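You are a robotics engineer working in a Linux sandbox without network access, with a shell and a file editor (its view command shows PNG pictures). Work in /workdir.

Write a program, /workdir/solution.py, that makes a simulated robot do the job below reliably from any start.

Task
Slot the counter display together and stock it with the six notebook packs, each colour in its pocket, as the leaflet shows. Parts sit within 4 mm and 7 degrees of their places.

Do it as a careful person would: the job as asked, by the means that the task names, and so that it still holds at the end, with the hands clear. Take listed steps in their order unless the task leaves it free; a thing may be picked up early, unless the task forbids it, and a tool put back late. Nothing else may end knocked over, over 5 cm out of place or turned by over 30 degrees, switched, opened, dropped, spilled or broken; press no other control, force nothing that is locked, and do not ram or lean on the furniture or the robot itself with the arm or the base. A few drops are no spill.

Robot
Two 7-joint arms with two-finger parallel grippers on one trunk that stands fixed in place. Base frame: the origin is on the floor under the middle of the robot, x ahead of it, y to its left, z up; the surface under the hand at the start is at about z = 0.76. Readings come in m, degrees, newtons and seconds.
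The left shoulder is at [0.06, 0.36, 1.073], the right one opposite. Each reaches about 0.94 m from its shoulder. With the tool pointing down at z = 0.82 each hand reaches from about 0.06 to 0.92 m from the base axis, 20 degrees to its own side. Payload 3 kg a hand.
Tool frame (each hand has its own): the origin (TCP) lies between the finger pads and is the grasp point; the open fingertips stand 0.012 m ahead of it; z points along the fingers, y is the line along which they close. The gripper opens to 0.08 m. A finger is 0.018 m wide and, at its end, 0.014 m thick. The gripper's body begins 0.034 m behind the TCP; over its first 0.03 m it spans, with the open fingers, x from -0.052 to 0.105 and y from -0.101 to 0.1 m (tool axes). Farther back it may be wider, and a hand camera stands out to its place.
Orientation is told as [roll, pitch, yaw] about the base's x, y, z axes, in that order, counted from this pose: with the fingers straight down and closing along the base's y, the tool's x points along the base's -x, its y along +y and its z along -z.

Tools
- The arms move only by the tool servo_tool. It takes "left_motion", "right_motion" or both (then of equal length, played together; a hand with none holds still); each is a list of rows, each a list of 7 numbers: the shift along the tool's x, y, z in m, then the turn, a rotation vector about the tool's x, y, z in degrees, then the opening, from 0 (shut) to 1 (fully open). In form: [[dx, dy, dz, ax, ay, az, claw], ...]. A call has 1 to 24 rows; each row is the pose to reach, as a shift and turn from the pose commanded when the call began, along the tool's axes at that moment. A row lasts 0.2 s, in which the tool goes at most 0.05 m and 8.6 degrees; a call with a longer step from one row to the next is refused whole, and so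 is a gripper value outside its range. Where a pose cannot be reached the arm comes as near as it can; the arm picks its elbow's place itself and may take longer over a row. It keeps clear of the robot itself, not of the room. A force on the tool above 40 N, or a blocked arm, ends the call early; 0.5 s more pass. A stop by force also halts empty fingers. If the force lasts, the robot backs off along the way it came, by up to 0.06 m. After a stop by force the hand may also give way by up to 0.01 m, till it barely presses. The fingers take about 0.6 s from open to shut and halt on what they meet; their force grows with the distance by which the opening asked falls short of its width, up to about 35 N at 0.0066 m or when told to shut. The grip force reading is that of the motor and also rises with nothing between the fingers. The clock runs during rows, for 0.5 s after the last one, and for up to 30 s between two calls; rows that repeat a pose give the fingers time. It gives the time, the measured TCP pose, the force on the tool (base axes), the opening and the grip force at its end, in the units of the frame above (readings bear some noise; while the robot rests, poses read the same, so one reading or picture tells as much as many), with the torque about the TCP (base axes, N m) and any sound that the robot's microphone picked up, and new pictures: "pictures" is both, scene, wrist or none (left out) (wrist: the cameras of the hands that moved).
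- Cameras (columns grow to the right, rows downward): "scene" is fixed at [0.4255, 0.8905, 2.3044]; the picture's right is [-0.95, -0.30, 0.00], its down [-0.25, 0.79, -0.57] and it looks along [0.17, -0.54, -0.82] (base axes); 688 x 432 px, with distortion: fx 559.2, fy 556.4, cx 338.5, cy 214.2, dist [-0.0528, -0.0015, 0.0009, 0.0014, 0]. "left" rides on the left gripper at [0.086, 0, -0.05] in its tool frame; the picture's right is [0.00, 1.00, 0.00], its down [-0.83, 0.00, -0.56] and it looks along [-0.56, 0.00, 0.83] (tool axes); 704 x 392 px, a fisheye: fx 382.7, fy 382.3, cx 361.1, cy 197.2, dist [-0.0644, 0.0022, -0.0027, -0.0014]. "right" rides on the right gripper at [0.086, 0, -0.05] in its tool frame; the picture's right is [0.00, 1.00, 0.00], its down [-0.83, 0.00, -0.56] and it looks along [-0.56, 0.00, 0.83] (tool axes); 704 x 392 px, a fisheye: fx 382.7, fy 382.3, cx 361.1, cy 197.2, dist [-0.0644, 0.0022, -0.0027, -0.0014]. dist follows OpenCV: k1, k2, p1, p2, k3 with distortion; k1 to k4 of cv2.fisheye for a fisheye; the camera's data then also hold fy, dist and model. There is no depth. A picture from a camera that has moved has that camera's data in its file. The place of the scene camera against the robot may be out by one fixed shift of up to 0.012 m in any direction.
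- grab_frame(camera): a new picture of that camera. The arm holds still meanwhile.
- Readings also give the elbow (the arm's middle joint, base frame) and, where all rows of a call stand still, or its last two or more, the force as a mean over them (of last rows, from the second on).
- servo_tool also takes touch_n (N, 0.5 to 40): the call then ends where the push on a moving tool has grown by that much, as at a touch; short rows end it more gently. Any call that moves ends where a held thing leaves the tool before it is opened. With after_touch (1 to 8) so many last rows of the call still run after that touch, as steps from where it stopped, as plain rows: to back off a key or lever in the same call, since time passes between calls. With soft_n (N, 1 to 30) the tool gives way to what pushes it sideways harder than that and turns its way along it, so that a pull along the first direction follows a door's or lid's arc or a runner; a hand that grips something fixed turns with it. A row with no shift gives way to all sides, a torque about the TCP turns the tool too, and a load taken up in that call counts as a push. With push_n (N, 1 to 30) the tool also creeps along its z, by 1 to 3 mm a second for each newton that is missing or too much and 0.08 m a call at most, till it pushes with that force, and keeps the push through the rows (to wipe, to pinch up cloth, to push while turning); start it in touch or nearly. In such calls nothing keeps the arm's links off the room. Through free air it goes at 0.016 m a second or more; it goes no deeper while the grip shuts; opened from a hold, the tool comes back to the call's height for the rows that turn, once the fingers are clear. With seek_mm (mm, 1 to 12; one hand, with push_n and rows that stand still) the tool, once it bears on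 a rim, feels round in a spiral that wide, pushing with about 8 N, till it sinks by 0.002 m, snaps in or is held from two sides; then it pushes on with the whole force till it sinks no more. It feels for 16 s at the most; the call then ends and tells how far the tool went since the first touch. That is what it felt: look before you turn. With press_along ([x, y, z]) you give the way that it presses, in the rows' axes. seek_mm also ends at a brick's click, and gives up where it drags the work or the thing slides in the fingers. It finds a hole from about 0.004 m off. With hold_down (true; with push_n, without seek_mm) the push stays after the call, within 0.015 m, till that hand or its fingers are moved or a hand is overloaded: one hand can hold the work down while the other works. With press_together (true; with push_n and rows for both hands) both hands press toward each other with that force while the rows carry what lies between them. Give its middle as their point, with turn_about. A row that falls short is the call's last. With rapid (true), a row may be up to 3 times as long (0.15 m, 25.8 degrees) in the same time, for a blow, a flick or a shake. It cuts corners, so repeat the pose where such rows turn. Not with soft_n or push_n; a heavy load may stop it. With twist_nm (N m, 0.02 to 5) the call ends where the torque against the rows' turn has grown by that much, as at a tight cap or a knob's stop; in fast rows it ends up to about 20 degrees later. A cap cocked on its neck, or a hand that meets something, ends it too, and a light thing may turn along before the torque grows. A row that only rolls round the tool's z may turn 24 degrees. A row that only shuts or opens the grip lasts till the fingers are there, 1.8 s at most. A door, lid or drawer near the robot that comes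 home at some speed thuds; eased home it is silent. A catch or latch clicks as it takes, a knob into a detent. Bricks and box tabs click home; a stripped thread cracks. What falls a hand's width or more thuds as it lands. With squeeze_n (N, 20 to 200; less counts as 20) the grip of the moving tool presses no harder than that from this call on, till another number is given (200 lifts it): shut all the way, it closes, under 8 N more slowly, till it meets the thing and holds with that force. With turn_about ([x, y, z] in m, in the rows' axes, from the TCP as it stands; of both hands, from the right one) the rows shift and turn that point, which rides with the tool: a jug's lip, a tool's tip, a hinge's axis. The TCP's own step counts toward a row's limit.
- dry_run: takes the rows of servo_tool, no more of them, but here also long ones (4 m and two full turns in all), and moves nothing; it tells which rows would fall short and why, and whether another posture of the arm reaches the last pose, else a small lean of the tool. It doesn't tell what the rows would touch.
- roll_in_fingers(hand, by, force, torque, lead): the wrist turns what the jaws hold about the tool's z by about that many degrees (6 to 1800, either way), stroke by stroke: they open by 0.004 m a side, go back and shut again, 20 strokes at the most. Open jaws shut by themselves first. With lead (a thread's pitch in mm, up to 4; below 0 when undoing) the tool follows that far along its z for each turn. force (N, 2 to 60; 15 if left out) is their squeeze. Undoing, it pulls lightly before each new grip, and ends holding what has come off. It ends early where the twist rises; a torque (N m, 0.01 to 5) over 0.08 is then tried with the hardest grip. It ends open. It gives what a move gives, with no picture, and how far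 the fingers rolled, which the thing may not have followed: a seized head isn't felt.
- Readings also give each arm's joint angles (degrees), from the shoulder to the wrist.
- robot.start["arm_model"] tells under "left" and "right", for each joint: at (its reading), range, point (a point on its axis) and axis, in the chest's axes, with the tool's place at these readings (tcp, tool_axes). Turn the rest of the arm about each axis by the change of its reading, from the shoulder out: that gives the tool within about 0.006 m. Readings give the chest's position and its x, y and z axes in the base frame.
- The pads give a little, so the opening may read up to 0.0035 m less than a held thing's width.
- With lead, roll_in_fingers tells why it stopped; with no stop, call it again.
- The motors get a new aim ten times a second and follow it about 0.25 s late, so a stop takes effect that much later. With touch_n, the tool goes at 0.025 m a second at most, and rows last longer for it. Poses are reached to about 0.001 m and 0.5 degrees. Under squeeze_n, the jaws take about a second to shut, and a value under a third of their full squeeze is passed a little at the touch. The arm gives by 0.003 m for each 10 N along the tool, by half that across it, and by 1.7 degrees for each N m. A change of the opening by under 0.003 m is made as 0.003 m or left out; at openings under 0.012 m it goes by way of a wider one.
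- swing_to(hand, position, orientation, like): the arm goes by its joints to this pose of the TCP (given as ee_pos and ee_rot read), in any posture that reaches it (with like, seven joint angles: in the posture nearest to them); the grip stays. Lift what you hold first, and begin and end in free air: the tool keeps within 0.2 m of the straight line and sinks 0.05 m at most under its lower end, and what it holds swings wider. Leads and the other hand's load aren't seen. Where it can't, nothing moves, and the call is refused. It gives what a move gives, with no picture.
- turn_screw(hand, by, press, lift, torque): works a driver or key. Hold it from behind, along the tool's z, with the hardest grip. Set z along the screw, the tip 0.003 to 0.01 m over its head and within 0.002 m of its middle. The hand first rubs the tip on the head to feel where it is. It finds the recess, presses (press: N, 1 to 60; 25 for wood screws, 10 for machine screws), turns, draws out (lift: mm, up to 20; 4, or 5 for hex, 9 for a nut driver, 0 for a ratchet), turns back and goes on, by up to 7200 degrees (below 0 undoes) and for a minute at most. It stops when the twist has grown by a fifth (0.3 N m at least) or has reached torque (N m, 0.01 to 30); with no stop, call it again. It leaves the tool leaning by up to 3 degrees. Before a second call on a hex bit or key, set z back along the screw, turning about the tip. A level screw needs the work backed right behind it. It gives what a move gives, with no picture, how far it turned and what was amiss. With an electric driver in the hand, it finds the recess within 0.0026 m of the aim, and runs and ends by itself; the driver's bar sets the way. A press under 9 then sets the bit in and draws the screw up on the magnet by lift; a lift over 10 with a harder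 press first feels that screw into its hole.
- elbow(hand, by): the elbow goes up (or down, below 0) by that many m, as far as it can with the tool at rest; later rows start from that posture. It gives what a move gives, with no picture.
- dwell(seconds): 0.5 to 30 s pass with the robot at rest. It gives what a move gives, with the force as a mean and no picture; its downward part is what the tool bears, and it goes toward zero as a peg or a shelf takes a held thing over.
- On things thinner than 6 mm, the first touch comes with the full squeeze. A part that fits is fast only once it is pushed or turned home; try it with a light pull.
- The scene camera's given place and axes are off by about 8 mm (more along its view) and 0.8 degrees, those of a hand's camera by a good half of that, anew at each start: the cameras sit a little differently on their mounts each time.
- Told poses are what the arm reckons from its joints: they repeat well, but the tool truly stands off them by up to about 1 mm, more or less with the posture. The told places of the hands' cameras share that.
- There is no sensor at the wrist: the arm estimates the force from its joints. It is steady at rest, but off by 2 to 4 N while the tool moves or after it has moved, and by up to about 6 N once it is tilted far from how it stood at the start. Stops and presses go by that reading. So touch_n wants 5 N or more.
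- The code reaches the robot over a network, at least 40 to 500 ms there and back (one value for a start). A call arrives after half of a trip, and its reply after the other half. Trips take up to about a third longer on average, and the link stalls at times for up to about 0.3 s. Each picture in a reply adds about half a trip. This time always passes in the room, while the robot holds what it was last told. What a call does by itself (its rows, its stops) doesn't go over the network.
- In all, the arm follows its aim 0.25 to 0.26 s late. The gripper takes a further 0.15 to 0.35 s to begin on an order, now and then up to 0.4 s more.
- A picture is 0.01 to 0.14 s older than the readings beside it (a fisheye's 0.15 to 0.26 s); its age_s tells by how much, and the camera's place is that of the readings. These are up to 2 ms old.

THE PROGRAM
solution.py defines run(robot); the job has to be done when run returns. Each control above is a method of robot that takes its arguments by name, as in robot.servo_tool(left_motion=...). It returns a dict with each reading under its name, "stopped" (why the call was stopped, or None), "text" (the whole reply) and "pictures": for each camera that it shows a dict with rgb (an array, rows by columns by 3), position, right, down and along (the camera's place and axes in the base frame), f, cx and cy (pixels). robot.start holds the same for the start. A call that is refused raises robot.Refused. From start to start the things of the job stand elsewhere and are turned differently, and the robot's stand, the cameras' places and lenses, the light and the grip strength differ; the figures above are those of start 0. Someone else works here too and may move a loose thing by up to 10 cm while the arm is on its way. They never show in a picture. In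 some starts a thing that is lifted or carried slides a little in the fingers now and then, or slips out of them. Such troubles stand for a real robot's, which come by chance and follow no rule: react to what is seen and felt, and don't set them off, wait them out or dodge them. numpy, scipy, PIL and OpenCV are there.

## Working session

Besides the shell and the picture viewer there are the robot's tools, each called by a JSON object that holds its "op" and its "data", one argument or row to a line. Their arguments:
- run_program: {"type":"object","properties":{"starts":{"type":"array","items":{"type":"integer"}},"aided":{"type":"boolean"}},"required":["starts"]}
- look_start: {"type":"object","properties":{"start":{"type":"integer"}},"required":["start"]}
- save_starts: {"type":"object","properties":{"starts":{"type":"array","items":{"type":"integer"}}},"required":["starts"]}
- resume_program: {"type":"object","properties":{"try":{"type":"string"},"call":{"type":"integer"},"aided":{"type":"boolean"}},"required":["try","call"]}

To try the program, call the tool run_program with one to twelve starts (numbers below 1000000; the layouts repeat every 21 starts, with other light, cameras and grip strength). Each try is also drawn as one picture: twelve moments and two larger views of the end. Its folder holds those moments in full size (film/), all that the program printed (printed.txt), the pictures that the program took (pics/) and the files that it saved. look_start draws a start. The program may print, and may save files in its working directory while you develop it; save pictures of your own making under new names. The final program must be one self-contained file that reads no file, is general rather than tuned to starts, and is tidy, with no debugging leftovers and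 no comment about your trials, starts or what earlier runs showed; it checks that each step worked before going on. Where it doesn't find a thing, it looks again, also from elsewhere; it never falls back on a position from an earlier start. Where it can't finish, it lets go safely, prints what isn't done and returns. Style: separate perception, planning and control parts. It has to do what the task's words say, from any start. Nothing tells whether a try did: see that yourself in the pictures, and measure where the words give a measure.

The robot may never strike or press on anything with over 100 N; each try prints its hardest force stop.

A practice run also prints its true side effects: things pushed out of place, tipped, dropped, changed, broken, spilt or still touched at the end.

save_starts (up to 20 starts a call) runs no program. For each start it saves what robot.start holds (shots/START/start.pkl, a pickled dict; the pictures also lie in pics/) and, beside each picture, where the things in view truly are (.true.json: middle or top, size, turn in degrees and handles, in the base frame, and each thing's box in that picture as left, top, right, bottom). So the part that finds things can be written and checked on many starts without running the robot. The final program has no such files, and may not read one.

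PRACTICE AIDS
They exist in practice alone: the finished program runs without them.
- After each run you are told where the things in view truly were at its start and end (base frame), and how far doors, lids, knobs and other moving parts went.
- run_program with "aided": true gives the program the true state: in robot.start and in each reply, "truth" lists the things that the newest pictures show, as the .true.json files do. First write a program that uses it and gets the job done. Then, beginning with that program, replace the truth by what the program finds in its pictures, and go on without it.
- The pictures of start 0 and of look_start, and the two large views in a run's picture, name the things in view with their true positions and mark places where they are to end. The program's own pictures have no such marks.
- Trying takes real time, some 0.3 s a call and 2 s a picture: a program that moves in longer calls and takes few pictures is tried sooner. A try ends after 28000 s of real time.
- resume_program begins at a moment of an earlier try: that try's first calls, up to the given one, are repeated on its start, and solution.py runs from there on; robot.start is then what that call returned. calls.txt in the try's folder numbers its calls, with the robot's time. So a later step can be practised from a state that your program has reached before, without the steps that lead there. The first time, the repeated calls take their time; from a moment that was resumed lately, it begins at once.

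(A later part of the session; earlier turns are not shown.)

```bash
cd /workdir; cat src/b_perception.py
```

```text
# ======================================================================================
# PERCEPTION
# ======================================================================================

WORK_AREA = ((0.33, 1.08), (-0.68, 0.68))

# How a thing on the table is first spotted: a colour, the heights at which it shows, its blur,
# where on the thing it is, the thing's possible turns, and how far off the spot may be.
ANY_TURN, HALF_TURN, FACING = range(0, 360, 30), range(0, 180, 30), range(-150, -29, 30)
CLUES = {
    "plinth": ("wood", [0.026], 0.045, (0, 0), ANY_TURN, 0.045),
    "board rack": ("navy", [0.09, 0.12], 0.025, (0, 0.06), FACING, 0.06),
    "pack rack": ("cover", [0.1, 0.13], 0.05, (0, 0), FACING, 0.07),
    "post stand": ("wood", [0.15, 0.18, 0.21, 0.24], 0.004, (0.04, 0), ANY_TURN, 0.025),
    "low riser": ("wood", [0.025], 0.012, (0, 0), HALF_TURN, 0.03),
    "tall riser": ("wood", [0.045], 0.012, (0, 0), HALF_TURN, 0.03),
}


class View:
    """One picture of a hand's fisheye camera, with that camera's place."""

    BINS = 8

    def __init__(self, picture, hand, mount, tools, openings):
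        self.hand, self.rgb = hand, np.asarray(picture["rgb"])
        axes = np.array([picture["right"], picture["down"], picture["along"]], float).T
        self.told = np.eye(4)
        self.told[:3, :3] = Rotation.from_matrix(axes).as_matrix()
        self.told[:3, 3] = picture["position"]
        self.pose = self.told @ mount
        self.focus = np.array([picture["f"], picture.get("fy", picture["f"])], np.float32)
        self.centre = np.array([picture["cx"], picture["cy"]], np.float32)
        self.dist = [float(k) for k in picture["dist"][:4]]
        self.limit = np.array(self.rgb.shape[1::-1]) - 1
        self.hands = [body for h in HANDS for body in hand_bodies(tools[h], openings[h])
                      if h != hand or body.kind == "fingers"]
        self.image = np.sqrt(cv2.GaussianBlur(self.rgb.astype(np.float32), (0, 0), 0.7) + 12) * 20
        self.maps = {}

    def project(self, points):
        return self.project_local(apply(inverse(self.pose), points))

    def project_local(self, local):
        radius = np.hypot(local[..., 0], local[..., 1]) + 1e-9
        angle = np.minimum(np.arctan2(radius, local[..., 2]), 1.4)
        a, (k1, k2, k3, k4) = angle * angle, self.dist
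        scale = angle * (1 + a * (k1 + a * (k2 + a * (k3 + a * k4)))) / radius
        return local[..., :2] * scale[..., None] * self.focus + self.centre

    def shows(self, pixels, border=5):
        inside = np.all((pixels >= border) & (pixels <= self.limit - border), axis=-1)
        return inside & (np.linalg.norm(pixels - self.centre, axis=-1) < 0.97 * self.focus[0])

    def read(self, image, pixels):
        """The image's values at the nearest pixels; nothing outside of it."""
        at = np.clip(pixels + 0.5, 0, self.limit).astype(np.int32)
        return image[at[..., 1], at[..., 0]]

    def chroma(self):
        if "chroma" not in self.maps:
            smooth = cv2.GaussianBlur(self.rgb.astype(np.float32), (0, 0), 1.0) + 2
            sample = smooth[::6, ::6].reshape(-1, 3)
            tint = np.abs(sample / sample.mean(1, keepdims=True) - 1).max(1)
            grey = sample[(tint < 0.13) & (sample[:, 1] > 70)]
            white = np.median(grey, 0) if len(grey) > 100 else np.array([175.0, 180.0, 172.0])
            red, green, blue = cv2.split(smooth / white.astype(np.float32))
            total = red + green + blue
            self.maps["chroma"] = ((red - green) / total, (blue - green) / total, total / 3)
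        return self.maps["chroma"]

    def colour_map(self, colour, blur=0.0):
        """How much each pixel has that colour, from 0 to 1."""
        if (colour, blur) not in self.maps:
            if blur:
                result = cv2.GaussianBlur(self.colour_map(colour), (0, 0), blur)
            else:
                a, b, light = self.chroma()
                if colour == "cover":
                    result = np.max([self.colour_map(c) for row in POCKETS for c in row], axis=0)
                else:
                    a0, b0 = COLOURS[colour]
                    width = 0.045 + 0.2 * np.hypot(a0, b0)
                    result = 1 / (1 + (((a - a0) ** 2 + (b - b0) ** 2) / np.float32(width ** 2)) ** 3)
                    floor = {"white": 0.3, "wood": 0.12}.get(colour, 0.04)
                    result *= np.clip(light / floor - 0.5, 0, 1)
                result[[0, -1]], result[:, [0, -1]] = 0, 0
            self.maps[colour, blur] = result
        return self.maps[colour, blur]

    def edge_maps(self, blur=0.0):
        """For each direction across an edge, how much of such an edge each pixel shows."""
        if ("edges", blur) not in self.maps:
            if blur:
                size = 2 * int(blur) + 1
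                result = [cv2.GaussianBlur(cv2.dilate(m, np.ones((size, size))), (0, 0), blur * 0.7)
                          for m in self.edge_maps()]
            else:
                gx, gy = (cv2.Sobel(self.image, cv2.CV_32F, *d, scale=0.125) for d in ((1, 0), (0, 1)))
                xx, xy, yy = (cv2.GaussianBlur((p * q).sum(2), (0, 0), 0.7)
                              for p, q in ((gx, gx), (gx, gy), (gy, gy)))
                result = []
                for angle in np.arange(self.BINS) * 2 * np.pi / self.BINS:
                    across = (xx - yy) * np.float32(np.cos(angle)) + xy * np.float32(2 * np.sin(angle))
                    across = np.sqrt(np.maximum(across - 0.4 * (xx + yy), 0))
                    result.append(across / (across + 5))
            result = np.array(result)
            result[:, [0, -1]], result[:, :, [0, -1]] = 0, 0
            self.maps["edges", blur] = result
        return self.maps["edges", blur]


def hidden(eye, points, body, margin):
    """Which points lie behind the body, grown by the margin, as seen from the eye."""
    to_local = inverse(body.pose)
    start = apply(to_local, eye)
    ray = apply(to_local, points) - start
    ray = 1 / np.where(np.abs(ray) < 1e-9, 1e-9, ray)

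    def crossed(lows, highs, rays):
        one, two = (lows - margin - start) * rays[:, None], (highs + margin - start) * rays[:, None]
        enter, leave = np.minimum(one, two).max(2), np.maximum(one, two).min(2)
        return ((enter < leave) & (enter < 1) & (leave > 0)).any(1)

    lows, highs = body.shape.lows, body.shape.highs
    result = crossed(lows.min(0)[None], highs.max(0)[None], ray)
    if len(lows) > 1 and result.any():
        result[result] = crossed(lows, highs, ray[result])
    return result


def in_sight(view, points, others, own=None):
    keep = view.shows(view.project(points))
    for body in [*view.hands, *others]:
        if keep.any():
            margin = -0.0003 if body is own else 0.002 if body in view.hands else 0.0007
            keep[keep] = ~hidden(view.pose[:3, 3], points[keep], body, margin)
    return keep


class Outline:
    """The points on a body's edges that a view should show."""

    def __init__(self, view, body, scene, most=400):
        self.view, self.body = view, body
        edges = body.shape.edges
        eye = apply(inverse(body.pose), view.pose[:3, 3])
        facing = np.einsum("nkj,nj->nk", edges[:, (2, 4)], eye - edges[:, 0]) > 0
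        edges, facing = edges[facing.any(1)], facing[facing.any(1)]
        keep = in_sight(view, apply(body.pose, edges[:, 0]), {*scene, body}, body)
        edges, facing = edges[keep], facing[keep]
        pixels, along, *across = (view.project(apply(body.pose, edges[:, 0] + offset)) for offset in
                                  (0, edges[:, 1] * 1e-3, edges[:, 3] * 0.1, edges[:, 5] * 0.1))
        normals = unit(along - pixels)[:, ::-1] * (1, -1)
        breadth = np.stack([((p - pixels) * normals).sum(1) * 10 for p in across], 1)
        rim = ~facing.all(1)
        inward = np.where(facing[:, 0], breadth[:, 0], breadth[:, 1])
        normals[inward > 0] *= -1
        keep = (rim | (np.abs(breadth).min(1) > 3.5)) & (np.linalg.norm(along - pixels, axis=1) > 0.25)
        keep = np.flatnonzero(keep)
        if len(keep) > most:
            keep = keep[np.linspace(0, len(keep) - 1, most).astype(int)]
        self.local, self.normals, self.rim = edges[keep, 0], normals[keep], rim[keep]

    def __len__(self):
        return len(self.local)

    @property
    def points(self):
        return apply(self.body.pose, self.local)

    def match(self, reach):
        """Looks across the edge for it: the pixels found, and how clear each is."""
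        view, normals = self.view, self.normals
        pixels = view.project(self.points)
        offsets = np.arange(-reach - 1, reach + 1.01, 0.5)
        line = pixels[:, None] + offsets[:, None] * normals[:, None]
        profile = 0
        for side in (-1.5, 0, 1.5):
            at = (line + side * normals[:, None, ::-1] * (1, -1)).astype(np.float32)
            profile = profile + cv2.remap(view.image, at[..., 0], at[..., 1], cv2.INTER_CUBIC,
                                          borderMode=cv2.BORDER_REPLICATE) / 3
        slope = np.linalg.norm(profile[:, 2:] - profile[:, :-2], axis=2)
        before, at, after = slope[:, :-2], slope[:, 1:-1], slope[:, 2:]
        offsets, line = offsets[2:-2], line[:, 2:-2]
        merit = np.where((at >= before) & (at > after), at / (at + 10), 0)
        merit = merit * np.exp(-(offsets / reach) ** 2)
        if self.body.colour != "white":
            colour, out = view.colour_map(self.body.colour), 2 * normals[:, None]
            contrast = view.read(colour, line - out) - view.read(colour, line + out)
            merit = merit * np.where(self.rim[:, None], 1 + 0.8 * contrast, 1)
        pick = np.arange(len(self)), merit.argmax(1)
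        bend = np.minimum(before[pick] - 2 * at[pick] + after[pick], -1e-6)
        offset = offsets[pick[1]] + np.clip(0.25 * (before[pick] - after[pick]) / bend, -0.5, 0.5)
        clear = np.where(merit[pick] > 0, np.clip((at[pick] - 2.5) / 7, 0, 1), 0)
        return pixels + offset[:, None] * normals, clear

    def edginess(self, pixels, blur=0.0):
        """How much of an edge that runs the expected way the picture shows at those pixels."""
        bins = np.rint(np.arctan2(self.normals[:, 1], self.normals[:, 0]) / np.pi * View.BINS)
        at = np.clip(pixels + 0.5, 0, self.view.limit).astype(np.int32)
        return self.view.edge_maps(blur)[bins.astype(int) % View.BINS, at[..., 1], at[..., 0]]

    def borne_out(self):
        found, _ = self.match(2.5)
        miss = np.linalg.norm(found - self.view.project(self.points), axis=1)
        return (miss < 1.3) & (self.edginess(found) > 0.25)


def outlines(views, bodies, scene, most=400):
    found = (Outline(view, body, scene, most) for view in views for body in bodies)
    return [outline for outline in found if len(outline)]


def support(views, bodies, scene):
    """The share of the expected edge points that the pictures bear out."""
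    good = total = 0
    for outline in outlines(views, bodies, scene):
        good, total = good + outline.borne_out().sum(), total + len(outline)
    return good / (total + 5)


def search(views, bodies, scene, frame, spans, budget=4000, finest=1.5):
    """Moves the bodies as one, within +-spans along and about the frame's axes, to where
    edges and colours fit best. Returns the score of that fit."""
    lines = outlines(views, bodies, scene, max(30, 240 // len(bodies)))
    if sum(map(len, lines)) < 10:
        return 0.0
    spans, to_frame = np.asarray(spans, float), inverse(frame)
    axes = np.flatnonzero(spans)

    def pixels_of(line, steps):
        to_camera = (inverse(line.view.pose) @ frame @ step_pose(steps) @ to_frame).astype(np.float32)
        local = line.points.astype(np.float32) @ to_camera[:, :3, :3].transpose(0, 2, 1)
        return line.view.project_local(local + to_camera[:, None, :3, 3])

    def score(steps, grain):
        total, blur = np.zeros(len(steps)), grain / 2 if grain > 2 else 0.0
        for line in lines:
            view, pixels = line.view, pixels_of(line, steps)
            total += line.edginess(pixels, blur).sum(1)
            if line.body.colour != "white" or line.body.kind == "pack":
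                name = "cover" if line.body.kind == "pack" else line.body.colour
                colour, out = view.colour_map(name, blur), max(2, 0.7 * grain) * line.normals[line.rim]
                inside = view.read(colour, pixels[:, line.rim] - out)
                outside = view.read(colour, pixels[:, line.rim] + out)
                total += (inside - 0.7 * outside).sum(1) * (0.3 if name == "cover" else 0.8)
        return total / (sum(map(len, lines)) + 15)

    probe = np.vstack([np.zeros(6), np.diag(spans * 0.01)[axes]])
    moved = np.concatenate([((p[1:] - p[0]) * line.normals).sum(2) for line in lines
                            for p in [pixels_of(line, probe)]], axis=1)
    range_px = np.percentile(np.abs(moved), 85, axis=1) * 100
    grain = finest
    while np.prod(2 * np.ceil(range_px / grain) + 1) > budget:
        grain *= 2
    counts = np.maximum(np.ceil(range_px / grain), 1).astype(int)
    stride = spans[axes] / counts

    def grid(ranges):
        steps = np.zeros((int(np.prod([len(r) for r in ranges])), 6))
        steps[:, axes] = np.array(list(itertools.product(*ranges))) * stride
        return steps

    steps = grid([range(-n, n + 1) for n in counts])
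    while True:
        scores = score(steps, grain)
        best = np.argsort(-scores)[:24]
        if grain <= finest:
            break
        grain, stride = grain / 2, stride / 2
        steps = (steps[best, None] + grid([(-1, 0, 1)] * len(axes))).reshape(-1, 6)
        steps = np.unique(steps.round(7), axis=0)
    move_bodies(bodies, frame @ step_pose(steps[best[0]]) @ to_frame)
    return float(scores[best[0]])


class Freedom:
    """Six unknowns of a fit: bodies move together in a frame, or views each in their own.
    The spread says how far along and about each axis they are expected to move."""

    def __init__(self, members, spread, frame=None):
        self.members, self.frame, self.moved = list(members), frame, np.zeros(6)
        self.spread = np.maximum(np.asarray(spread, float), [1e-6] * 3 + [1e-4] * 3)

    def slopes(self, line, points, gradient):
        """How the points' distances across their edges change with the six unknowns."""
        if line.body in self.members:
            frame, sign = self.frame, 1
        elif line.view in self.members:
            frame, sign = line.view.pose, -1
        else:
            return np.zeros((len(points), 6))
        turning = np.cross(points - frame[:3, 3], gradient) * np.pi / 180
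        return sign * np.hstack([gradient @ frame[:3, :3], turning @ frame[:3, :3]])

    def move(self, step):
        self.moved += step
        if self.frame is None:
            for view in self.members:
                view.pose = view.pose @ step_pose(step)
        else:
            move_bodies(self.members, self.frame @ step_pose(step) @ inverse(self.frame))
            self.frame = rigid(self.frame @ step_pose(step))


def refine(views, bodies, scene, freedoms, reaches=(4, 2.5, 2)):
    """Robust least squares on the distances between expected and seen edges.
    Returns the spread that is left in each freedom's unknowns."""
    spread = np.concatenate([freedom.spread for freedom in freedoms])
    normal = np.eye(len(spread))
    for reach in reaches:
        lines = outlines(views, bodies, scene)
        matches = [line.match(reach) for line in lines]
        for _ in range(3):
            normal = np.eye(len(spread))
            pull = -np.concatenate([freedom.moved for freedom in freedoms]) / spread
            for line, (found, clear) in zip(lines, matches):
                points = line.points
                pixels = line.view.project(points + np.vstack([np.zeros(3), np.eye(3) * 1e-5])[:, None])
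                gradient = ((pixels[1:] - pixels[0]) * line.normals).sum(2).T * 1e5
                miss = ((found - pixels[0]) * line.normals).sum(1)
                slopes = np.hstack([f.slopes(line, points, gradient) for f in freedoms]) * spread
                weight = clear / (1 + (miss / (0.3 * reach)) ** 2)
                normal += slopes.T @ (slopes * weight[:, None])
                pull += slopes.T @ (weight * miss)
            step = np.linalg.solve(normal, pull) * spread
            for freedom, part in zip(freedoms, step.reshape(-1, 6)):
                freedom.move(part)
    return (np.sqrt(np.diag(np.linalg.inv(normal))) * spread).reshape(-1, 6)


def fit_near(views, part, beside, scene, frame, spans, freedoms):
    """Refines a part, with the bodies beside it, from where it should be and from the best place
    within the spans. The second has to fit clearly better. Returns the support of the chosen fit."""
    movable = [part, *beside, *views]
    start, fits = [thing.pose for thing in movable], []
    for searching in (False, True):
        for thing, place in zip(movable, start):
            thing.pose = place
        if searching:
            search(views, [part], scene, frame, spans, budget=2500)
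        refine(views, [part, *beside], scene, freedoms())
        fits.append((support(views, [part], scene) + 0.06 * (not searching), [thing.pose for thing in movable]))
    fit, places = max(fits, key=lambda result: result[0])
    for thing, place in zip(movable, places):
        thing.pose = place
    return fit


def on_table(bodies, shift=0.02, turn=10.0):
    """The freedom of bodies that stand on the table with the first of them."""
    return Freedom(bodies, [shift, shift, 0, 0, 0, turn], bodies[0].pose)


def unsteady(views, shift=0.0005, turn=0.1):
    """The freedoms of cameras that truly stand a little off their told places."""
    return [Freedom([view], [shift] * 3 + [turn] * 3) for view in views]


def colour_peaks(views, colour, heights, blur, scene, most):
    """Places on the table over which the views show that colour at those heights."""
    cell = 0.005
    x, y = np.meshgrid(np.arange(*WORK_AREA[0], cell), np.arange(*WORK_AREA[1], cell), indexing="ij")
    total, count = np.zeros(x.size), np.zeros(x.size)
    for view, height in itertools.product(views, heights):
        points = np.stack([x.ravel(), y.ravel(), np.full(x.size, TABLE_Z + height)], -1)
        seen = in_sight(view, points, [])
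        shown = seen * view.read(view.colour_map(colour), view.project(points))
        lit = np.flatnonzero(shown > 0.1)
        beyond = view.pose[:3, 3] + 1.5 * unit(points[lit] - view.pose[:3, 3])
        for body in scene:
            explained = lit[hidden(view.pose[:3, 3], beyond, body, 0.004)]
            seen[explained], shown[explained] = False, 0
        total, count = total + shown, count + seen
    level = total / np.maximum(count, 0.5 + len(heights) / 2)
    level = cv2.GaussianBlur(level.reshape(x.shape), (0, 0), blur / cell)
    peaks = []
    while len(peaks) < most and level.max() > 0.12:
        at = np.unravel_index(level.argmax(), level.shape)
        peaks.append(np.array([x[at], y[at], TABLE_Z]))
        level[np.hypot(x - x[at], y - y[at]) < 0.02 + 2 * blur] = 0
    return peaks


def hunt(views, bodies, scene, starts, shift, turn):
    """Tries the first body, with the others on it, near each start pose and leaves it at the best."""
    def search_from(start, spans, **options):
        place_bodies(bodies, start)
        return search(views, bodies, [*scene, *bodies], start, spans, **options), bodies[0].pose

    found = [search_from(start, [shift, shift, 0, 0, 0, turn], budget=600, finest=5.0) for start in starts]
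    found.sort(key=lambda result: -result[0])
    found = [search_from(start, [0.01, 0.01, 0, 0, 0, 5], budget=600) for _, start in found[:5]]
    if not found:
        return 0.0
    score, best = max(found, key=lambda result: result[0])
    place_bodies(bodies, best)
    refine(views, bodies, [*scene, *bodies], [on_table(bodies), *unsteady(views, 0.001, 0.2)])
    return score


def find(views, bodies, scene):
    """Looks for a thing that stands on the table, with what it holds, by its colour and then by
    its edges. Tells how well it fits."""
    colour, heights, blur, offset, yaws, shift = CLUES[bodies[0].kind]
    peaks = colour_peaks(views, colour, heights, blur, scene, 3)
    starts = [pose(peak, yaw) @ pose(-np.array([*offset, 0])) for peak in peaks for yaw in yaws]
    return hunt(views, bodies, scene, starts, shift, 15)


def find_loose(views, kinds, scene):
    """The best fitting loose thing of one of these kinds that is not yet part of the scene."""
    found = [(find(views, [body], scene), body) for body in (Body(kind, np.eye(4)) for kind in sorted(kinds))]
    found = [(score, body) for score, body in found if support(views, [body], scene) > 0.55]
    return max(found, key=lambda result: result[0])[1] if found else None


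def pack_colours(views, packs, scene):
    """The colour of each pack's front cover; each colour is given once."""
    names = [name for row in POCKETS for name in row]
    cover = np.array([[x, -0.0152, z] for x in np.linspace(-0.03, 0.035, 9) for z in np.linspace(0.05, 0.138, 12)])
    misfit = np.ones((len(packs), len(names)))
    for row, pack in enumerate(packs):
        points, tints = apply(pack.pose, cover), []
        for view in views:
            pixels = view.project(points[in_sight(view, points, scene, pack)])
            tints.extend(np.transpose([view.read(channel, pixels) for channel in view.chroma()[:2]]))
        if tints:
            misfit[row] = np.linalg.norm(np.median(tints, 0) - [COLOURS[name] for name in names], axis=1)
    _, columns = linear_sum_assignment(misfit ** 2)
    return [names[column] for column in columns]
```

```bash
cd /workdir; cat src/c_planning.py src/d_control.py
```

```text
# ======================================================================================
# PLANNING
# ======================================================================================

DOWN = np.diag([-1.0, 1.0, -1.0, 1.0])          # the tool with its fingers straight down
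SIDE = {"left": 1, "right": -1}
OTHER = {"left": "right", "right": "left"}
SHOULDER = {hand: np.array([0.06, 0.36 * SIDE[hand], 1.073]) for hand in HANDS}
UPPER_ARM, FOREARM, FOREARM_KINK, WRIST_OFFSET, WRIST_TO_TCP = 0.3266, 0.3928, 12.0, 0.088, 0.207
LONGEST_STRETCH, SHORTEST_STRETCH, FARTHEST_ACROSS = 0.711, 0.24, 0.28
TWIST_MIDDLE, TWIST_SPAN = -45.0, 157.0         # of the last joint
CAMERA_IN_TOOL, CAMERA_DIP = np.array([0.086, 0, -0.05]), 56.0


def tool_pose(position, yaw=0.0, pitch=0.0):
    return pose(position, yaw, pitch) @ DOWN


def backed_off(tool, distance):
    return tool @ pose((0, 0, -distance))


def wrist(hand, tool):
    """The wrist's distance from the shoulder and the last joint's angle, with the elbow up."""
    axis = tool[:3, 2]
    forearm = flange = tool[:3, 3] - WRIST_TO_TCP * axis - SHOULDER[hand]
    for _ in range(2):
        out = unit(forearm - (forearm @ axis) * axis)
        centre = flange - WRIST_OFFSET * out
        length = np.linalg.norm(centre)
        cosine = (length ** 2 + FOREARM ** 2 - UPPER_ARM ** 2) / (2 * length * FOREARM)
        droop = np.arccos(min(cosine, 1.0)) + np.radians(FOREARM_KINK)
        under = unit(centre * centre[2] / length ** 2 - EZ)
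        forearm = centre / length * np.cos(droop) + under * np.sin(droop)
    twist = SIDE[hand] * np.degrees(np.arctan2(-out @ tool[:3, 1], -out @ tool[:3, 0]))
    return length, TWIST_MIDDLE + wrap(twist - TWIST_MIDDLE)


def reaches(hand, tool):
    length, twist = wrist(hand, tool)
    return (SHORTEST_STRETCH <= length <= LONGEST_STRETCH and abs(twist - TWIST_MIDDLE) <= TWIST_SPAN
            and -SIDE[hand] * tool[1, 3] <= FARTHEST_ACROSS)


def within_reach(hand, tool):
    """The pose, drawn toward the shoulder as far as the arm's length demands."""
    for _ in range(6):
        excess = wrist(hand, tool)[0] - LONGEST_STRETCH
        if excess <= 0:
            break
        tool = pose(unit((SHOULDER[hand] - tool[:3, 3]) * (1, 1, 0)) * (excess + 0.0003)) @ tool
    return tool


def leg(hand, start, end, step=0.04, turn=7.5):
    """Poses along a straight line, with the tool turning the way round that the wrist can go."""
    def coordinates(tool):
        tilt = unit(np.cross(-EZ, tool[:3, 2])) * np.degrees(np.arccos(np.clip(-tool[2, 2], -1, 1)))
        out = tool[:3, 3] - SHOULDER[hand]
        middle = np.degrees(np.arctan2(out[1], out[0])) + TWIST_MIDDLE * SIDE[hand]
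        yaw = yaw_of(step_pose([0, 0, 0, *-tilt]) @ tool @ DOWN)
        return np.r_[tool[:3, 3], tilt[:2], middle + wrap(yaw - middle)]

    first, change = coordinates(start), coordinates(end) - coordinates(start)
    if gap_between(start, end)[1] < 10:
        change[5] = wrap(change[5])
    count = int(max(np.linalg.norm(change[:3]) / step, np.linalg.norm(change[3:]) / turn)) + 1
    return [step_pose([*values[:5], 0]) @ pose(yaw=values[5]) @ DOWN
            for values in (first + change * (i + 1) / count for i in range(count))]


def box_gaps(first, second, poses):
    """For each pose of the first boxes in the frame of the second, a lower bound of their
    distance, from the axes that may separate them. Boxes come as (lows, highs)."""
    turns = poses[:, :3, :3]
    own, eye = turns.transpose(0, 2, 1), np.broadcast_to(np.eye(3), turns.shape)
    mixed = np.cross(eye[:, :, None], own[:, None] + (1e-7, 2e-7, 3e-7)).reshape(-1, 9, 3)
    axes = np.concatenate([eye, own, unit(mixed)], axis=1)
    middles = (first[0] + first[1]) / 2 @ own + poses[:, None, :3, 3]
    at_first = axes @ middles.transpose(0, 2, 1)
    half_first = np.abs(axes @ turns) @ (first[1] - first[0]).T / 2
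    at_second, half_second = axes @ (second[0] + second[1]).T / 2, np.abs(axes) @ (second[1] - second[0]).T / 2
    gaps = np.abs(at_first[..., None] - at_second[:, :, None]) - half_first[..., None] - half_second[:, :, None]
    return gaps.max(1).min((1, 2))


def clearance(movers, poses, scene, most=0.06):
    """For each pose, the room between the scene and the bodies that ride in that pose's frame."""
    poses = np.reshape(poses, (-1, 4, 4))
    room = np.full(len(poses), most)
    for mover, body in itertools.product(movers, scene):
        relative = inverse(body.pose) @ poses @ mover.pose
        middles = relative[:, :3, :3] @ mover.shape.middle + relative[:, :3, 3]
        outside = np.maximum(np.abs(middles - body.shape.middle) - body.shape.size / 2, 0)
        near = np.linalg.norm(outside, axis=1) - np.linalg.norm(mover.shape.size) / 2 < room
        if near.any():
            gaps = box_gaps((mover.shape.lows, mover.shape.highs), (body.shape.lows, body.shape.highs),
                            relative[near])
            room[near] = np.minimum(room[near], gaps)
    return room


def hand_movers(opening, load=None, grip=None):
    """The bodies that ride with a tool: the hand, and what it holds."""
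    movers = hand_bodies(np.eye(4), opening)
    return movers + [Body(load.kind, inverse(grip))] if load else movers


def route(hand, start, goal, movers, scene):
    """Up, across and down, at the lowest height that leaves enough room."""
    floor = max(start[2, 3], goal[2, 3])
    wanted = min(0.035, 0.9 * clearance(movers, goal, scene)[0])
    best = None
    for height in np.arange(floor, max(1.33, floor + 0.01), 0.025):
        corners = [start, *(within_reach(hand, raised(end, height - end[2, 3])) for end in (start, goal)), goal]
        pairs = [pair for pair in zip(corners, corners[1:])]
        up, across, down = (clearance(movers, leg(hand, *pair, 0.012, 4), scene).min() for pair in pairs)
        room = min(across, wanted) + 3 * min(up, down, 0)
        if best is None or room > best[0] + 0.002:
            best = room, min(across, up, down), pairs
        if room >= wanted:
            break
    _, room, pairs = best
    path = [tool for pair in pairs if max(gap_between(*pair)) > 1e-4 for tool in leg(hand, *pair)]
    return [within_reach(hand, tool) for tool in path[:-1]] + [goal], room


def lift_for(movers, tool, scene, room):
    """How far the tool has to be raised till its bodies have that much room."""
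    lifts = np.arange(0, 0.3, 0.001)
    enough = clearance(movers, [raised(tool, lift) for lift in lifts], scene, room + 0.001) >= room
    return lifts[np.argmax(enough)]


class Grasp:
    """A way to take a part: the hand, and the tool's pose in the part's frame."""

    def __init__(self, hand, grip, cost):
        self.hand, self.grip, self.cost = hand, grip, cost


def both_ways(*values):
    return sorted({sign * value for value in values for sign in (-1, 1)})


# For each kind of part: places along its top edge, depths of the fingertips under that edge,
# and turns of the tool about its closing line.
RISER_DEPTH = 0.013
GRIPS = {
    "panel": ((NOTCH_AT[-1],), (0.024,), (0,)),
    **dict.fromkeys([*BOARD_HEIGHT, "header"], (both_ways(0, 0.035, 0.05, 0.058, 0.068), (0.024, 0.018, 0.012), (0,))),
    **dict.fromkeys(["low riser", "tall riser"], (both_ways(0, 0.015, 0.03), (RISER_DEPTH,), both_ways(0, 20))),
    "pack": (both_ways(0, 0.012, 0.024, 0.034), (0.0175,), both_ways(0, 15, 30)),
    "post": ((0,), (0.024,), both_ways(*range(0, 70, 6))),
}


def width_of(part):
    return 0.029 if part.kind == "pack" else part.shape.size[1]


def gape_for(part):
    """How far the fingers open round a part."""
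    return width_of(part) + 0.011


def hold_for(part):
    """The opening to ask for and the hardest squeeze: the risers are light cartons."""
    if "riser" in part.kind:
        return width_of(part) - 0.004, 20
    return 0.0, 24 if part.kind == "pack" else 200


def grasps(part):
    for hand, along, depth, pitch, yaw in itertools.product(HANDS, *GRIPS[part.kind], (0, 180)):
        grip = tool_pose((along, 0, part.shape.size[2] - depth + FINGER_TIP)) @ pose(pitch=pitch, yaw=yaw)
        camera = apply(grip, CAMERA_IN_TOOL)
        if part.kind == "post":
            poor_view = camera[2] < grip[2, 3] + 0.045
        else:
            poor_view = camera[0] * along < 0
        yield Grasp(hand, grip, 20 * abs(along) - 100 * depth + abs(pitch) / 20 + 2 * poor_view)


def turns_of(part):
    """The turns that leave a part looking the same."""
    return [pose(yaw=yaw) for yaw in ((0, 180) if "riser" in part.kind else (0,))]


def cost_of(grasp):
    return np.inf if grasp is None else grasp.cost


def in_reach(grasp, place):
    """Whether the hand can hold the part there, and a little above."""
    return all(reaches(grasp.hand, raised(place @ grasp.grip, lift)) for lift in (0, 0.035))


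def plan_grasp(part, scene, goal=None, goal_scene=(), least=0.002):
    """The best grasp that has reach and room both where the part is and at its goal."""
    others = [body for body in scene if body is not part]
    places = [part.pose] if goal is None else [part.pose, goal]
    options = [grasp for grasp in grasps(part) if all(in_reach(grasp, place) for place in places)]
    for grasp in options:
        grasp.cost += sum(3 * max(0, wrist(grasp.hand, place @ grasp.grip)[0] - 0.5) for place in places)
    best = None
    for grasp in sorted(options, key=lambda option: option.cost):
        if best and grasp.cost >= best.cost:
            break
        approach = [backed_off(part.pose @ grasp.grip, back) for back in (0, 0.015, 0.03)]
        rooms = [clearance(hand_movers(gape_for(part)), approach, others).min()]
        if goal is not None:
            rooms.append(clearance(hand_movers(gape_for(part)), goal @ grasp.grip, goal_scene)[0])
        grasp.cost += sum(200 * max(0, 0.01 - room) for room in rooms)
        if min(rooms) >= least and (best is None or grasp.cost < best.cost):
            best = grasp
    return best


def looking_pose(target, bearing, distance, dip=CAMERA_DIP, tilt=0.0):
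    """The tool's pose whose camera sees the target from that far, along that bearing and dip."""
    tool = tool_pose((0, 0, 0), bearing, -tilt)
    ray = pose(yaw=bearing, pitch=dip)[:3, 0]
    return pose(target - distance * ray - apply(tool, CAMERA_IN_TOOL)) @ tool


def plan_lookout(hand, target, bearings, scene, keep_off=(), distances=(0.24, 0.28, 0.32, 0.36, 0.4, 0.45),
                 slants=((45, 0), (35, 12), (60, 0))):
    """Where an empty hand can stand to see the target: near to it, and along a liked bearing."""
    options = itertools.product(enumerate(bearings), enumerate(distances), enumerate(slants))
    movers = hand_movers(FULL_OPENING)
    for (_, bearing), (_, distance), (_, slant) in sorted(options, key=lambda o: sum(rank for rank, _ in o)):
        tool = looking_pose(target, bearing, distance, *slant)
        if (reaches(hand, tool) and tool[2, 3] > TABLE_Z + 0.06 and clearance(movers, tool, scene)[0] >= 0.03
                and clearance(movers, tool, keep_off, 0.08)[0] >= 0.07):
            return tool
    return None


TABLE_FRONT = 0.39                              # no thing is set down nearer than this
SITE_X, SITE_YAW = 0.53, -90.0
SITE_SHIFT, SITE_TURN = 0.015, 6.0              # how near to the site is near enough


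def plan_site(plinth, scene):
    """Where the display is to be built: facing the robot, in reach of both hands, clear of the racks."""
    sites = [pose((SITE_X, y, TABLE_Z), SITE_YAW) for y in np.arange(-0.12, 0.121, 0.01)]
    deep = Body("plinth", pose((0, 0.05, 0)), Shape().block(*plinth.shape.size[:2] + (0, 0.1), PLINTH_TOP))
    room = clearance([deep], sites, scene, 0.06)
    return sites[int(np.argmax(room - 0.2 * np.abs([site[1, 3] for site in sites])))]


def turn_to(place, goal):
    return wrap(yaw_of(goal) - yaw_of(place))


def swept_by(plinth, site):
    """The room that the plinth takes on its way to the site, and with the fingertips that turn it there."""
    shift, turn = site[:3, 3] - plinth.pose[:3, 3], turn_to(plinth.pose, site)
    wide = Shape().block(*plinth.shape.size[:2] + 0.04 * (abs(turn) > SITE_TURN), PLINTH_TOP)
    return ([Body("plinth", pose(shift * share) @ plinth.pose) for share in np.linspace(0, 1, 6)]
            + [Body("plinth", site @ pose(yaw=-turn * share), wide) for share in np.linspace(0, 1, 2 + int(abs(turn) / 12))])


def free_run(hand, tools, scene):
    """The first of these poses, as far as the shut hand has reach and room."""
    tools = list(itertools.takewhile(lambda tool: reaches(hand, tool), tools))
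    return tools and tools[:np.argmin(np.r_[clearance(hand_movers(0.0), tools, scene, 0.01) >= 0.008, False])]


def plan_drag(plinth, site, scene):
    """Fingertips on the plinth's leading rim draw it toward the site. Returns the hand and its poses."""
    shift = site[:3, 3] - plinth.pose[:3, 3]
    heading, rim = unit(shift @ plinth.pose[:3, :3]), plinth.shape.size[:2] / 2 - 0.017
    point = apply(plinth.pose, heading / np.max(np.abs(heading[:2]) / rim) + (PLINTH_TOP + FINGER_TIP) * EZ)
    runs = [(hand, free_run(hand, [tool_pose(point + shift * share, yaw * SIDE[hand])
                                   for share in np.linspace(0, 1, 20)], scene))
            for hand, yaw in itertools.product(HANDS, (-90, -45, -135, 0))]
    return max(((hand, run) for hand, run in runs if len(run) > 3), default=None,
               key=lambda option: len(option[1]) - wrist(option[0], option[1][0])[0])


def plan_turn(plinth, site, scene):
    """Both hands take the plinth between their shut fingertips and turn it toward the site as far as
    they can. Returns each hand's pose in the plinth's frame, and the plinth's poses."""
    turn, half, movers = turn_to(plinth.pose, site), plinth.shape.size / 2, hand_movers(0.0)
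    shift = site[:3, 3] - plinth.pose[:3, 3]
    places = [pose(shift * min(1, share * abs(turn) / 30)) @ plinth.pose @ pose(yaw=turn * share)
              for share in np.linspace(0, 1, 2 + int(abs(turn) / 3))]

    def holds(hand, out):
        sideways = np.sign(turn) * np.cross(EZ, out)
        for share, yaw in itertools.product(both_ways(0, 0.5, 1), range(0, 360, 45)):
            lever = share * min(0.07, np.abs(sideways) @ half - 0.025)
            away = np.abs(out) @ half + np.abs(out @ pose(yaw=yaw)[:3, :3]) @ (0.009, 0.017, 0) + 0.007
            grip = tool_pose(out * away + sideways * lever + (0.014 + FINGER_TIP) * EZ, yaw)
            tools = itertools.takewhile(lambda tool: SIDE[hand] * (tool[1, 3] - plinth.pose[1, 3]) > 0.06,
                                        (place @ grip for place in places))
            run = free_run(hand, tools, scene)
            if len(run) >= min(4, len(places)):
                yield grip, lever, len(run), SIDE[hand] * run[len(run) // 2][1, 0]

    options = []
    for out in (EX, EY, -EX, -EY):
        for pair in itertools.product(holds("left", out), holds("right", -out)):
            grips, levers, counts, cameras_out = zip(*pair)
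            if 0 <= sum(levers) <= 0.08:
                options.append((min(counts) + sum(cameras_out) / 2 - 10 * abs(levers[0] - levers[1]), min(counts), grips))
    for _, count, (left, right) in sorted(options, key=lambda option: -option[0]):
        if clearance(movers, inverse(right) @ left, movers, 0.1)[0] >= 0.085:
            return {"left": left, "right": right}, places[:count]
    return None


def plan_nudge(riser, scene):
    """A riser that has no room for the hand round it is drawn along its length by a fingertip on
    its top, till it has. Returns the hand and its poses."""
    others, shape = [body for body in scene if body is not riser], [Body(riser.kind, np.eye(4))]
    top = apply(riser.pose, (0, 0, riser.shape.size[2] + FINGER_TIP))
    for distance in sorted(both_ways(*np.arange(0.02, 0.25, 0.02)), key=abs):
        shifts = [pose(riser.pose[:3, 0] * distance * share) for share in np.linspace(0.1, 1, 10)]
        moved = Body(riser.kind, shifts[-1] @ riser.pose)
        if (moved.middle[0] < TABLE_FRONT or clearance(shape, [s @ riser.pose for s in shifts], others).min() < 0.008
                or plan_grasp(moved, others, least=0.008) is None):
            continue
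        for hand, tilt, yaw in itertools.product(sorted(HANDS, key=lambda h: -SIDE[h] * top[1]), (0, 15), range(0, 360, 30)):
            tool = tool_pose(top, yaw, 0) @ pose(pitch=-tilt)
            path = [tool, *(shift @ tool for shift in shifts)]
            if all(reaches(hand, step) for step in path) and clearance(hand_movers(0), path, others).min() >= 0.008:
                return hand, path
    return None


def table_spots(near, span):
    """Places on the strip of table in front of the racks, the nearest first."""
    spots = [pose((x, y, TABLE_Z), yaw) for x in np.arange(TABLE_FRONT, 0.6, 0.025) for y in np.arange(*span, 0.025)
             for yaw in (0, 90) if (y > span[0] + 0.04 if yaw else x > TABLE_FRONT + 0.02)]
    return sorted(spots, key=lambda spot: np.linalg.norm(spot[:3, 3] - near))


STAND_PULL, STAND_TURN = 0.04, 20.0             # well short of putting it out of place


def plan_pull(rack, scene):
    """Where a rack is to be drawn so that its parts come within reach. The post stand, which
    stays there, is drawn only a little and turned to face the arm."""
    base = rack[0]
    origin, yaw = base.pose[:3, 3], yaw_of(base.pose)
    if base.kind == "post stand":
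        way = unit((SHOULDER["left" if origin[1] > 0 else "right"] - origin) * (1, 1, 0))
        turn = np.clip(wrap(np.degrees(np.arctan2(way[1], way[0])) + 90 - yaw, 180), -STAND_TURN, STAND_TURN)
        goals = [pose(origin + way * STAND_PULL * share, yaw + turn) for share in (1, 0.75, 0.5, 0.25, 0)]
    else:
        goals = [base.pose @ pose((0, -pull, 0)) for pull in np.arange(0.025, 0.2, 0.01)]
        goals = [goal for goal in goals if all_in_reach(rack, pose((0.008, 0, 0)) @ goal)]
    return next((goal for goal in goals if clearance([Body(base.kind, np.eye(4))], goal, scene)[0] >= 0.008), None)


def all_in_reach(rack, place):
    """Whether the rack's parts could be taken from straight above, were it at that place."""
    motion = place @ inverse(rack[0].pose)
    return all(any(grasp.grip[2, 2] < -0.99 and in_reach(grasp, motion @ part.pose) for grasp in grasps(part))
               for part in rack[1:])


# ======================================================================================
# CONTROL
# ======================================================================================

GIVE = 0.0004                                   # of an arm, for each newton
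PLAIN_POSTURE = [30, -30, 0, 140, 0, 65, 30]


class Trouble(Exception):
    """A step did not go as planned."""


class FellShort(Trouble):
    """A hand came only near to its goal."""


class Arms:
    """Moves the arms through poses of the base frame, and keeps their latest readings."""

    ROWS = 22

    def __init__(self, robot):
        self.robot, self.state = robot, robot.start
        self.aim = {hand: self.tool(hand) for hand in HANDS}
        self.claw = {hand: min(1.0, self.opening(hand) / FULL_OPENING) for hand in HANDS}

    def tool(self, hand):
        roll, pitch, yaw = self.state[f"{hand}_ee_rot"]
        return pose(self.state[f"{hand}_ee_pos"], yaw, pitch, roll) @ DOWN

    def opening(self, hand):
        return self.state[f"{hand}_gripper_width"]

    def force(self, hand):
        return np.array(self.state[f"{hand}_contact_force"])

    def holds(self, hand):
        """Whether something keeps the fingers wider apart than they were told."""
        return self.opening(hand) > self.claw[hand] * FULL_OPENING + 0.0018

    def picture(self, hand):
        return self.robot.grab_frame(camera=hand)["pictures"][hand]

    def follow(self, paths, **options):
        """Takes each hand through its poses, one row each. Returns why it stopped early, if so."""
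        for first in range(0, max(map(len, paths.values())), self.ROWS):
            pieces = {hand: path[first:first + self.ROWS] for hand, path in paths.items()}
            motions = {f"{hand}_motion": [[*pose_step(inverse(self.aim[hand]) @ tool).tolist(), self.claw[hand]]
                                          for tool in piece] for hand, piece in pieces.items()}
            self.state = self.robot.servo_tool(**motions, **options)
            for hand, piece in pieces.items():
                self.aim[hand] = self.tool(hand) if self.state["stopped"] else piece[-1]
            if self.state["stopped"]:
                return self.state["stopped"]
        return None

    def travel(self, hand, path):
        """A move through free air."""
        stopped = self.follow({hand: path})
        distance, angle = gap_between(self.tool(hand), path[-1])
        if not stopped and (distance > 0.002 or angle > 1):
            self.aim[hand] = self.tool(hand)
            stopped = self.follow({hand: leg(hand, self.aim[hand], path[-1]) + path[-1:]})
            distance, angle = gap_between(self.tool(hand), path[-1])
        if stopped:
            raise Trouble(f"the {hand} hand was {stopped}")
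        if distance > 0.008 or angle > 3:
            self.aim[hand] = self.tool(hand)
            raise FellShort(f"the {hand} hand fell short of its goal")
        self.aim[hand] = blend(self.aim[hand], self.tool(hand), 0.3)

    def straight(self, hand, goal, step=0.03):
        self.travel(hand, leg(hand, self.aim[hand], goal, step))

    def wound_up(self, hand):
        """Whether the elbow has wandered off to one side."""
        return not -80 < self.state[f"{hand}_joint angles"][2] < 25

    def unwind(self, hand, tool):
        """Takes up the plain posture for this pose; the hand may swing wide meanwhile."""
        turn = Rotation.from_matrix((tool @ DOWN)[:3, :3]).as_euler("xyz", degrees=True)
        self.state = self.robot.swing_to(hand=hand, position=tool[:3, 3].tolist(), orientation=turn.tolist(),
                                         like=PLAIN_POSTURE)
        self.aim[hand] = self.tool(hand) if self.state["stopped"] else tool

    def settle(self, hand, goal, point, tolerance=0.0003):
        """Goes to the pose, then trims it till a point of the tool's frame reads as in place."""
        self.straight(hand, goal, 0.015)
        for _ in range(3):
            miss = apply(goal, point) - apply(self.tool(hand), point)
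            if np.linalg.norm(miss) < tolerance:
                break
            self.follow({hand: [pose(0.8 * miss) @ self.aim[hand]] * 2})

    def probe(self, hand, shifts, newtons=8.0):
        """Moves through shifts from the present aim till the tool touches. Tells whether it did."""
        stopped = self.follow({hand: [pose(shift) @ self.aim[hand] for shift in shifts]}, touch_n=newtons)
        return stopped is not None

    def wiggle(self, hand, frame, width):
        """Presses down lightly while the tool sways along and about the axes of a level frame."""
        phases = np.linspace(0, 2 * np.pi, self.ROWS + 1)[1:]
        sways = [pose((0.5 * width * np.sin(3 * phase), width * np.sin(2 * phase), 0), 200 * width * np.sin(3 * phase))
                 for phase in phases]
        self.follow({hand: [frame @ sway @ inverse(frame) @ self.aim[hand] for sway in sways]},
                    push_n=7, press_along=(-self.aim[hand][2, :3]).tolist())
        self.aim[hand] = raised(self.tool(hand), -GIVE * max(0, self.force(hand)[2]))

    def carry_between(self, motions):
        """Both hands press toward each other while they make these motions."""
        self.follow({hand: [motion @ self.aim[hand] for motion in motions] for hand in HANDS},
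                    push_n=12, press_together=True)
        self.aim = {hand: self.tool(hand) for hand in HANDS}

    def set_opening(self, hand, width, squeeze=200):
        claw = float(np.clip(width / FULL_OPENING, 0, 1))
        if claw != self.claw[hand]:
            self.claw[hand] = claw
            self.follow({hand: [self.aim[hand]] * 2}, squeeze_n=squeeze)
```

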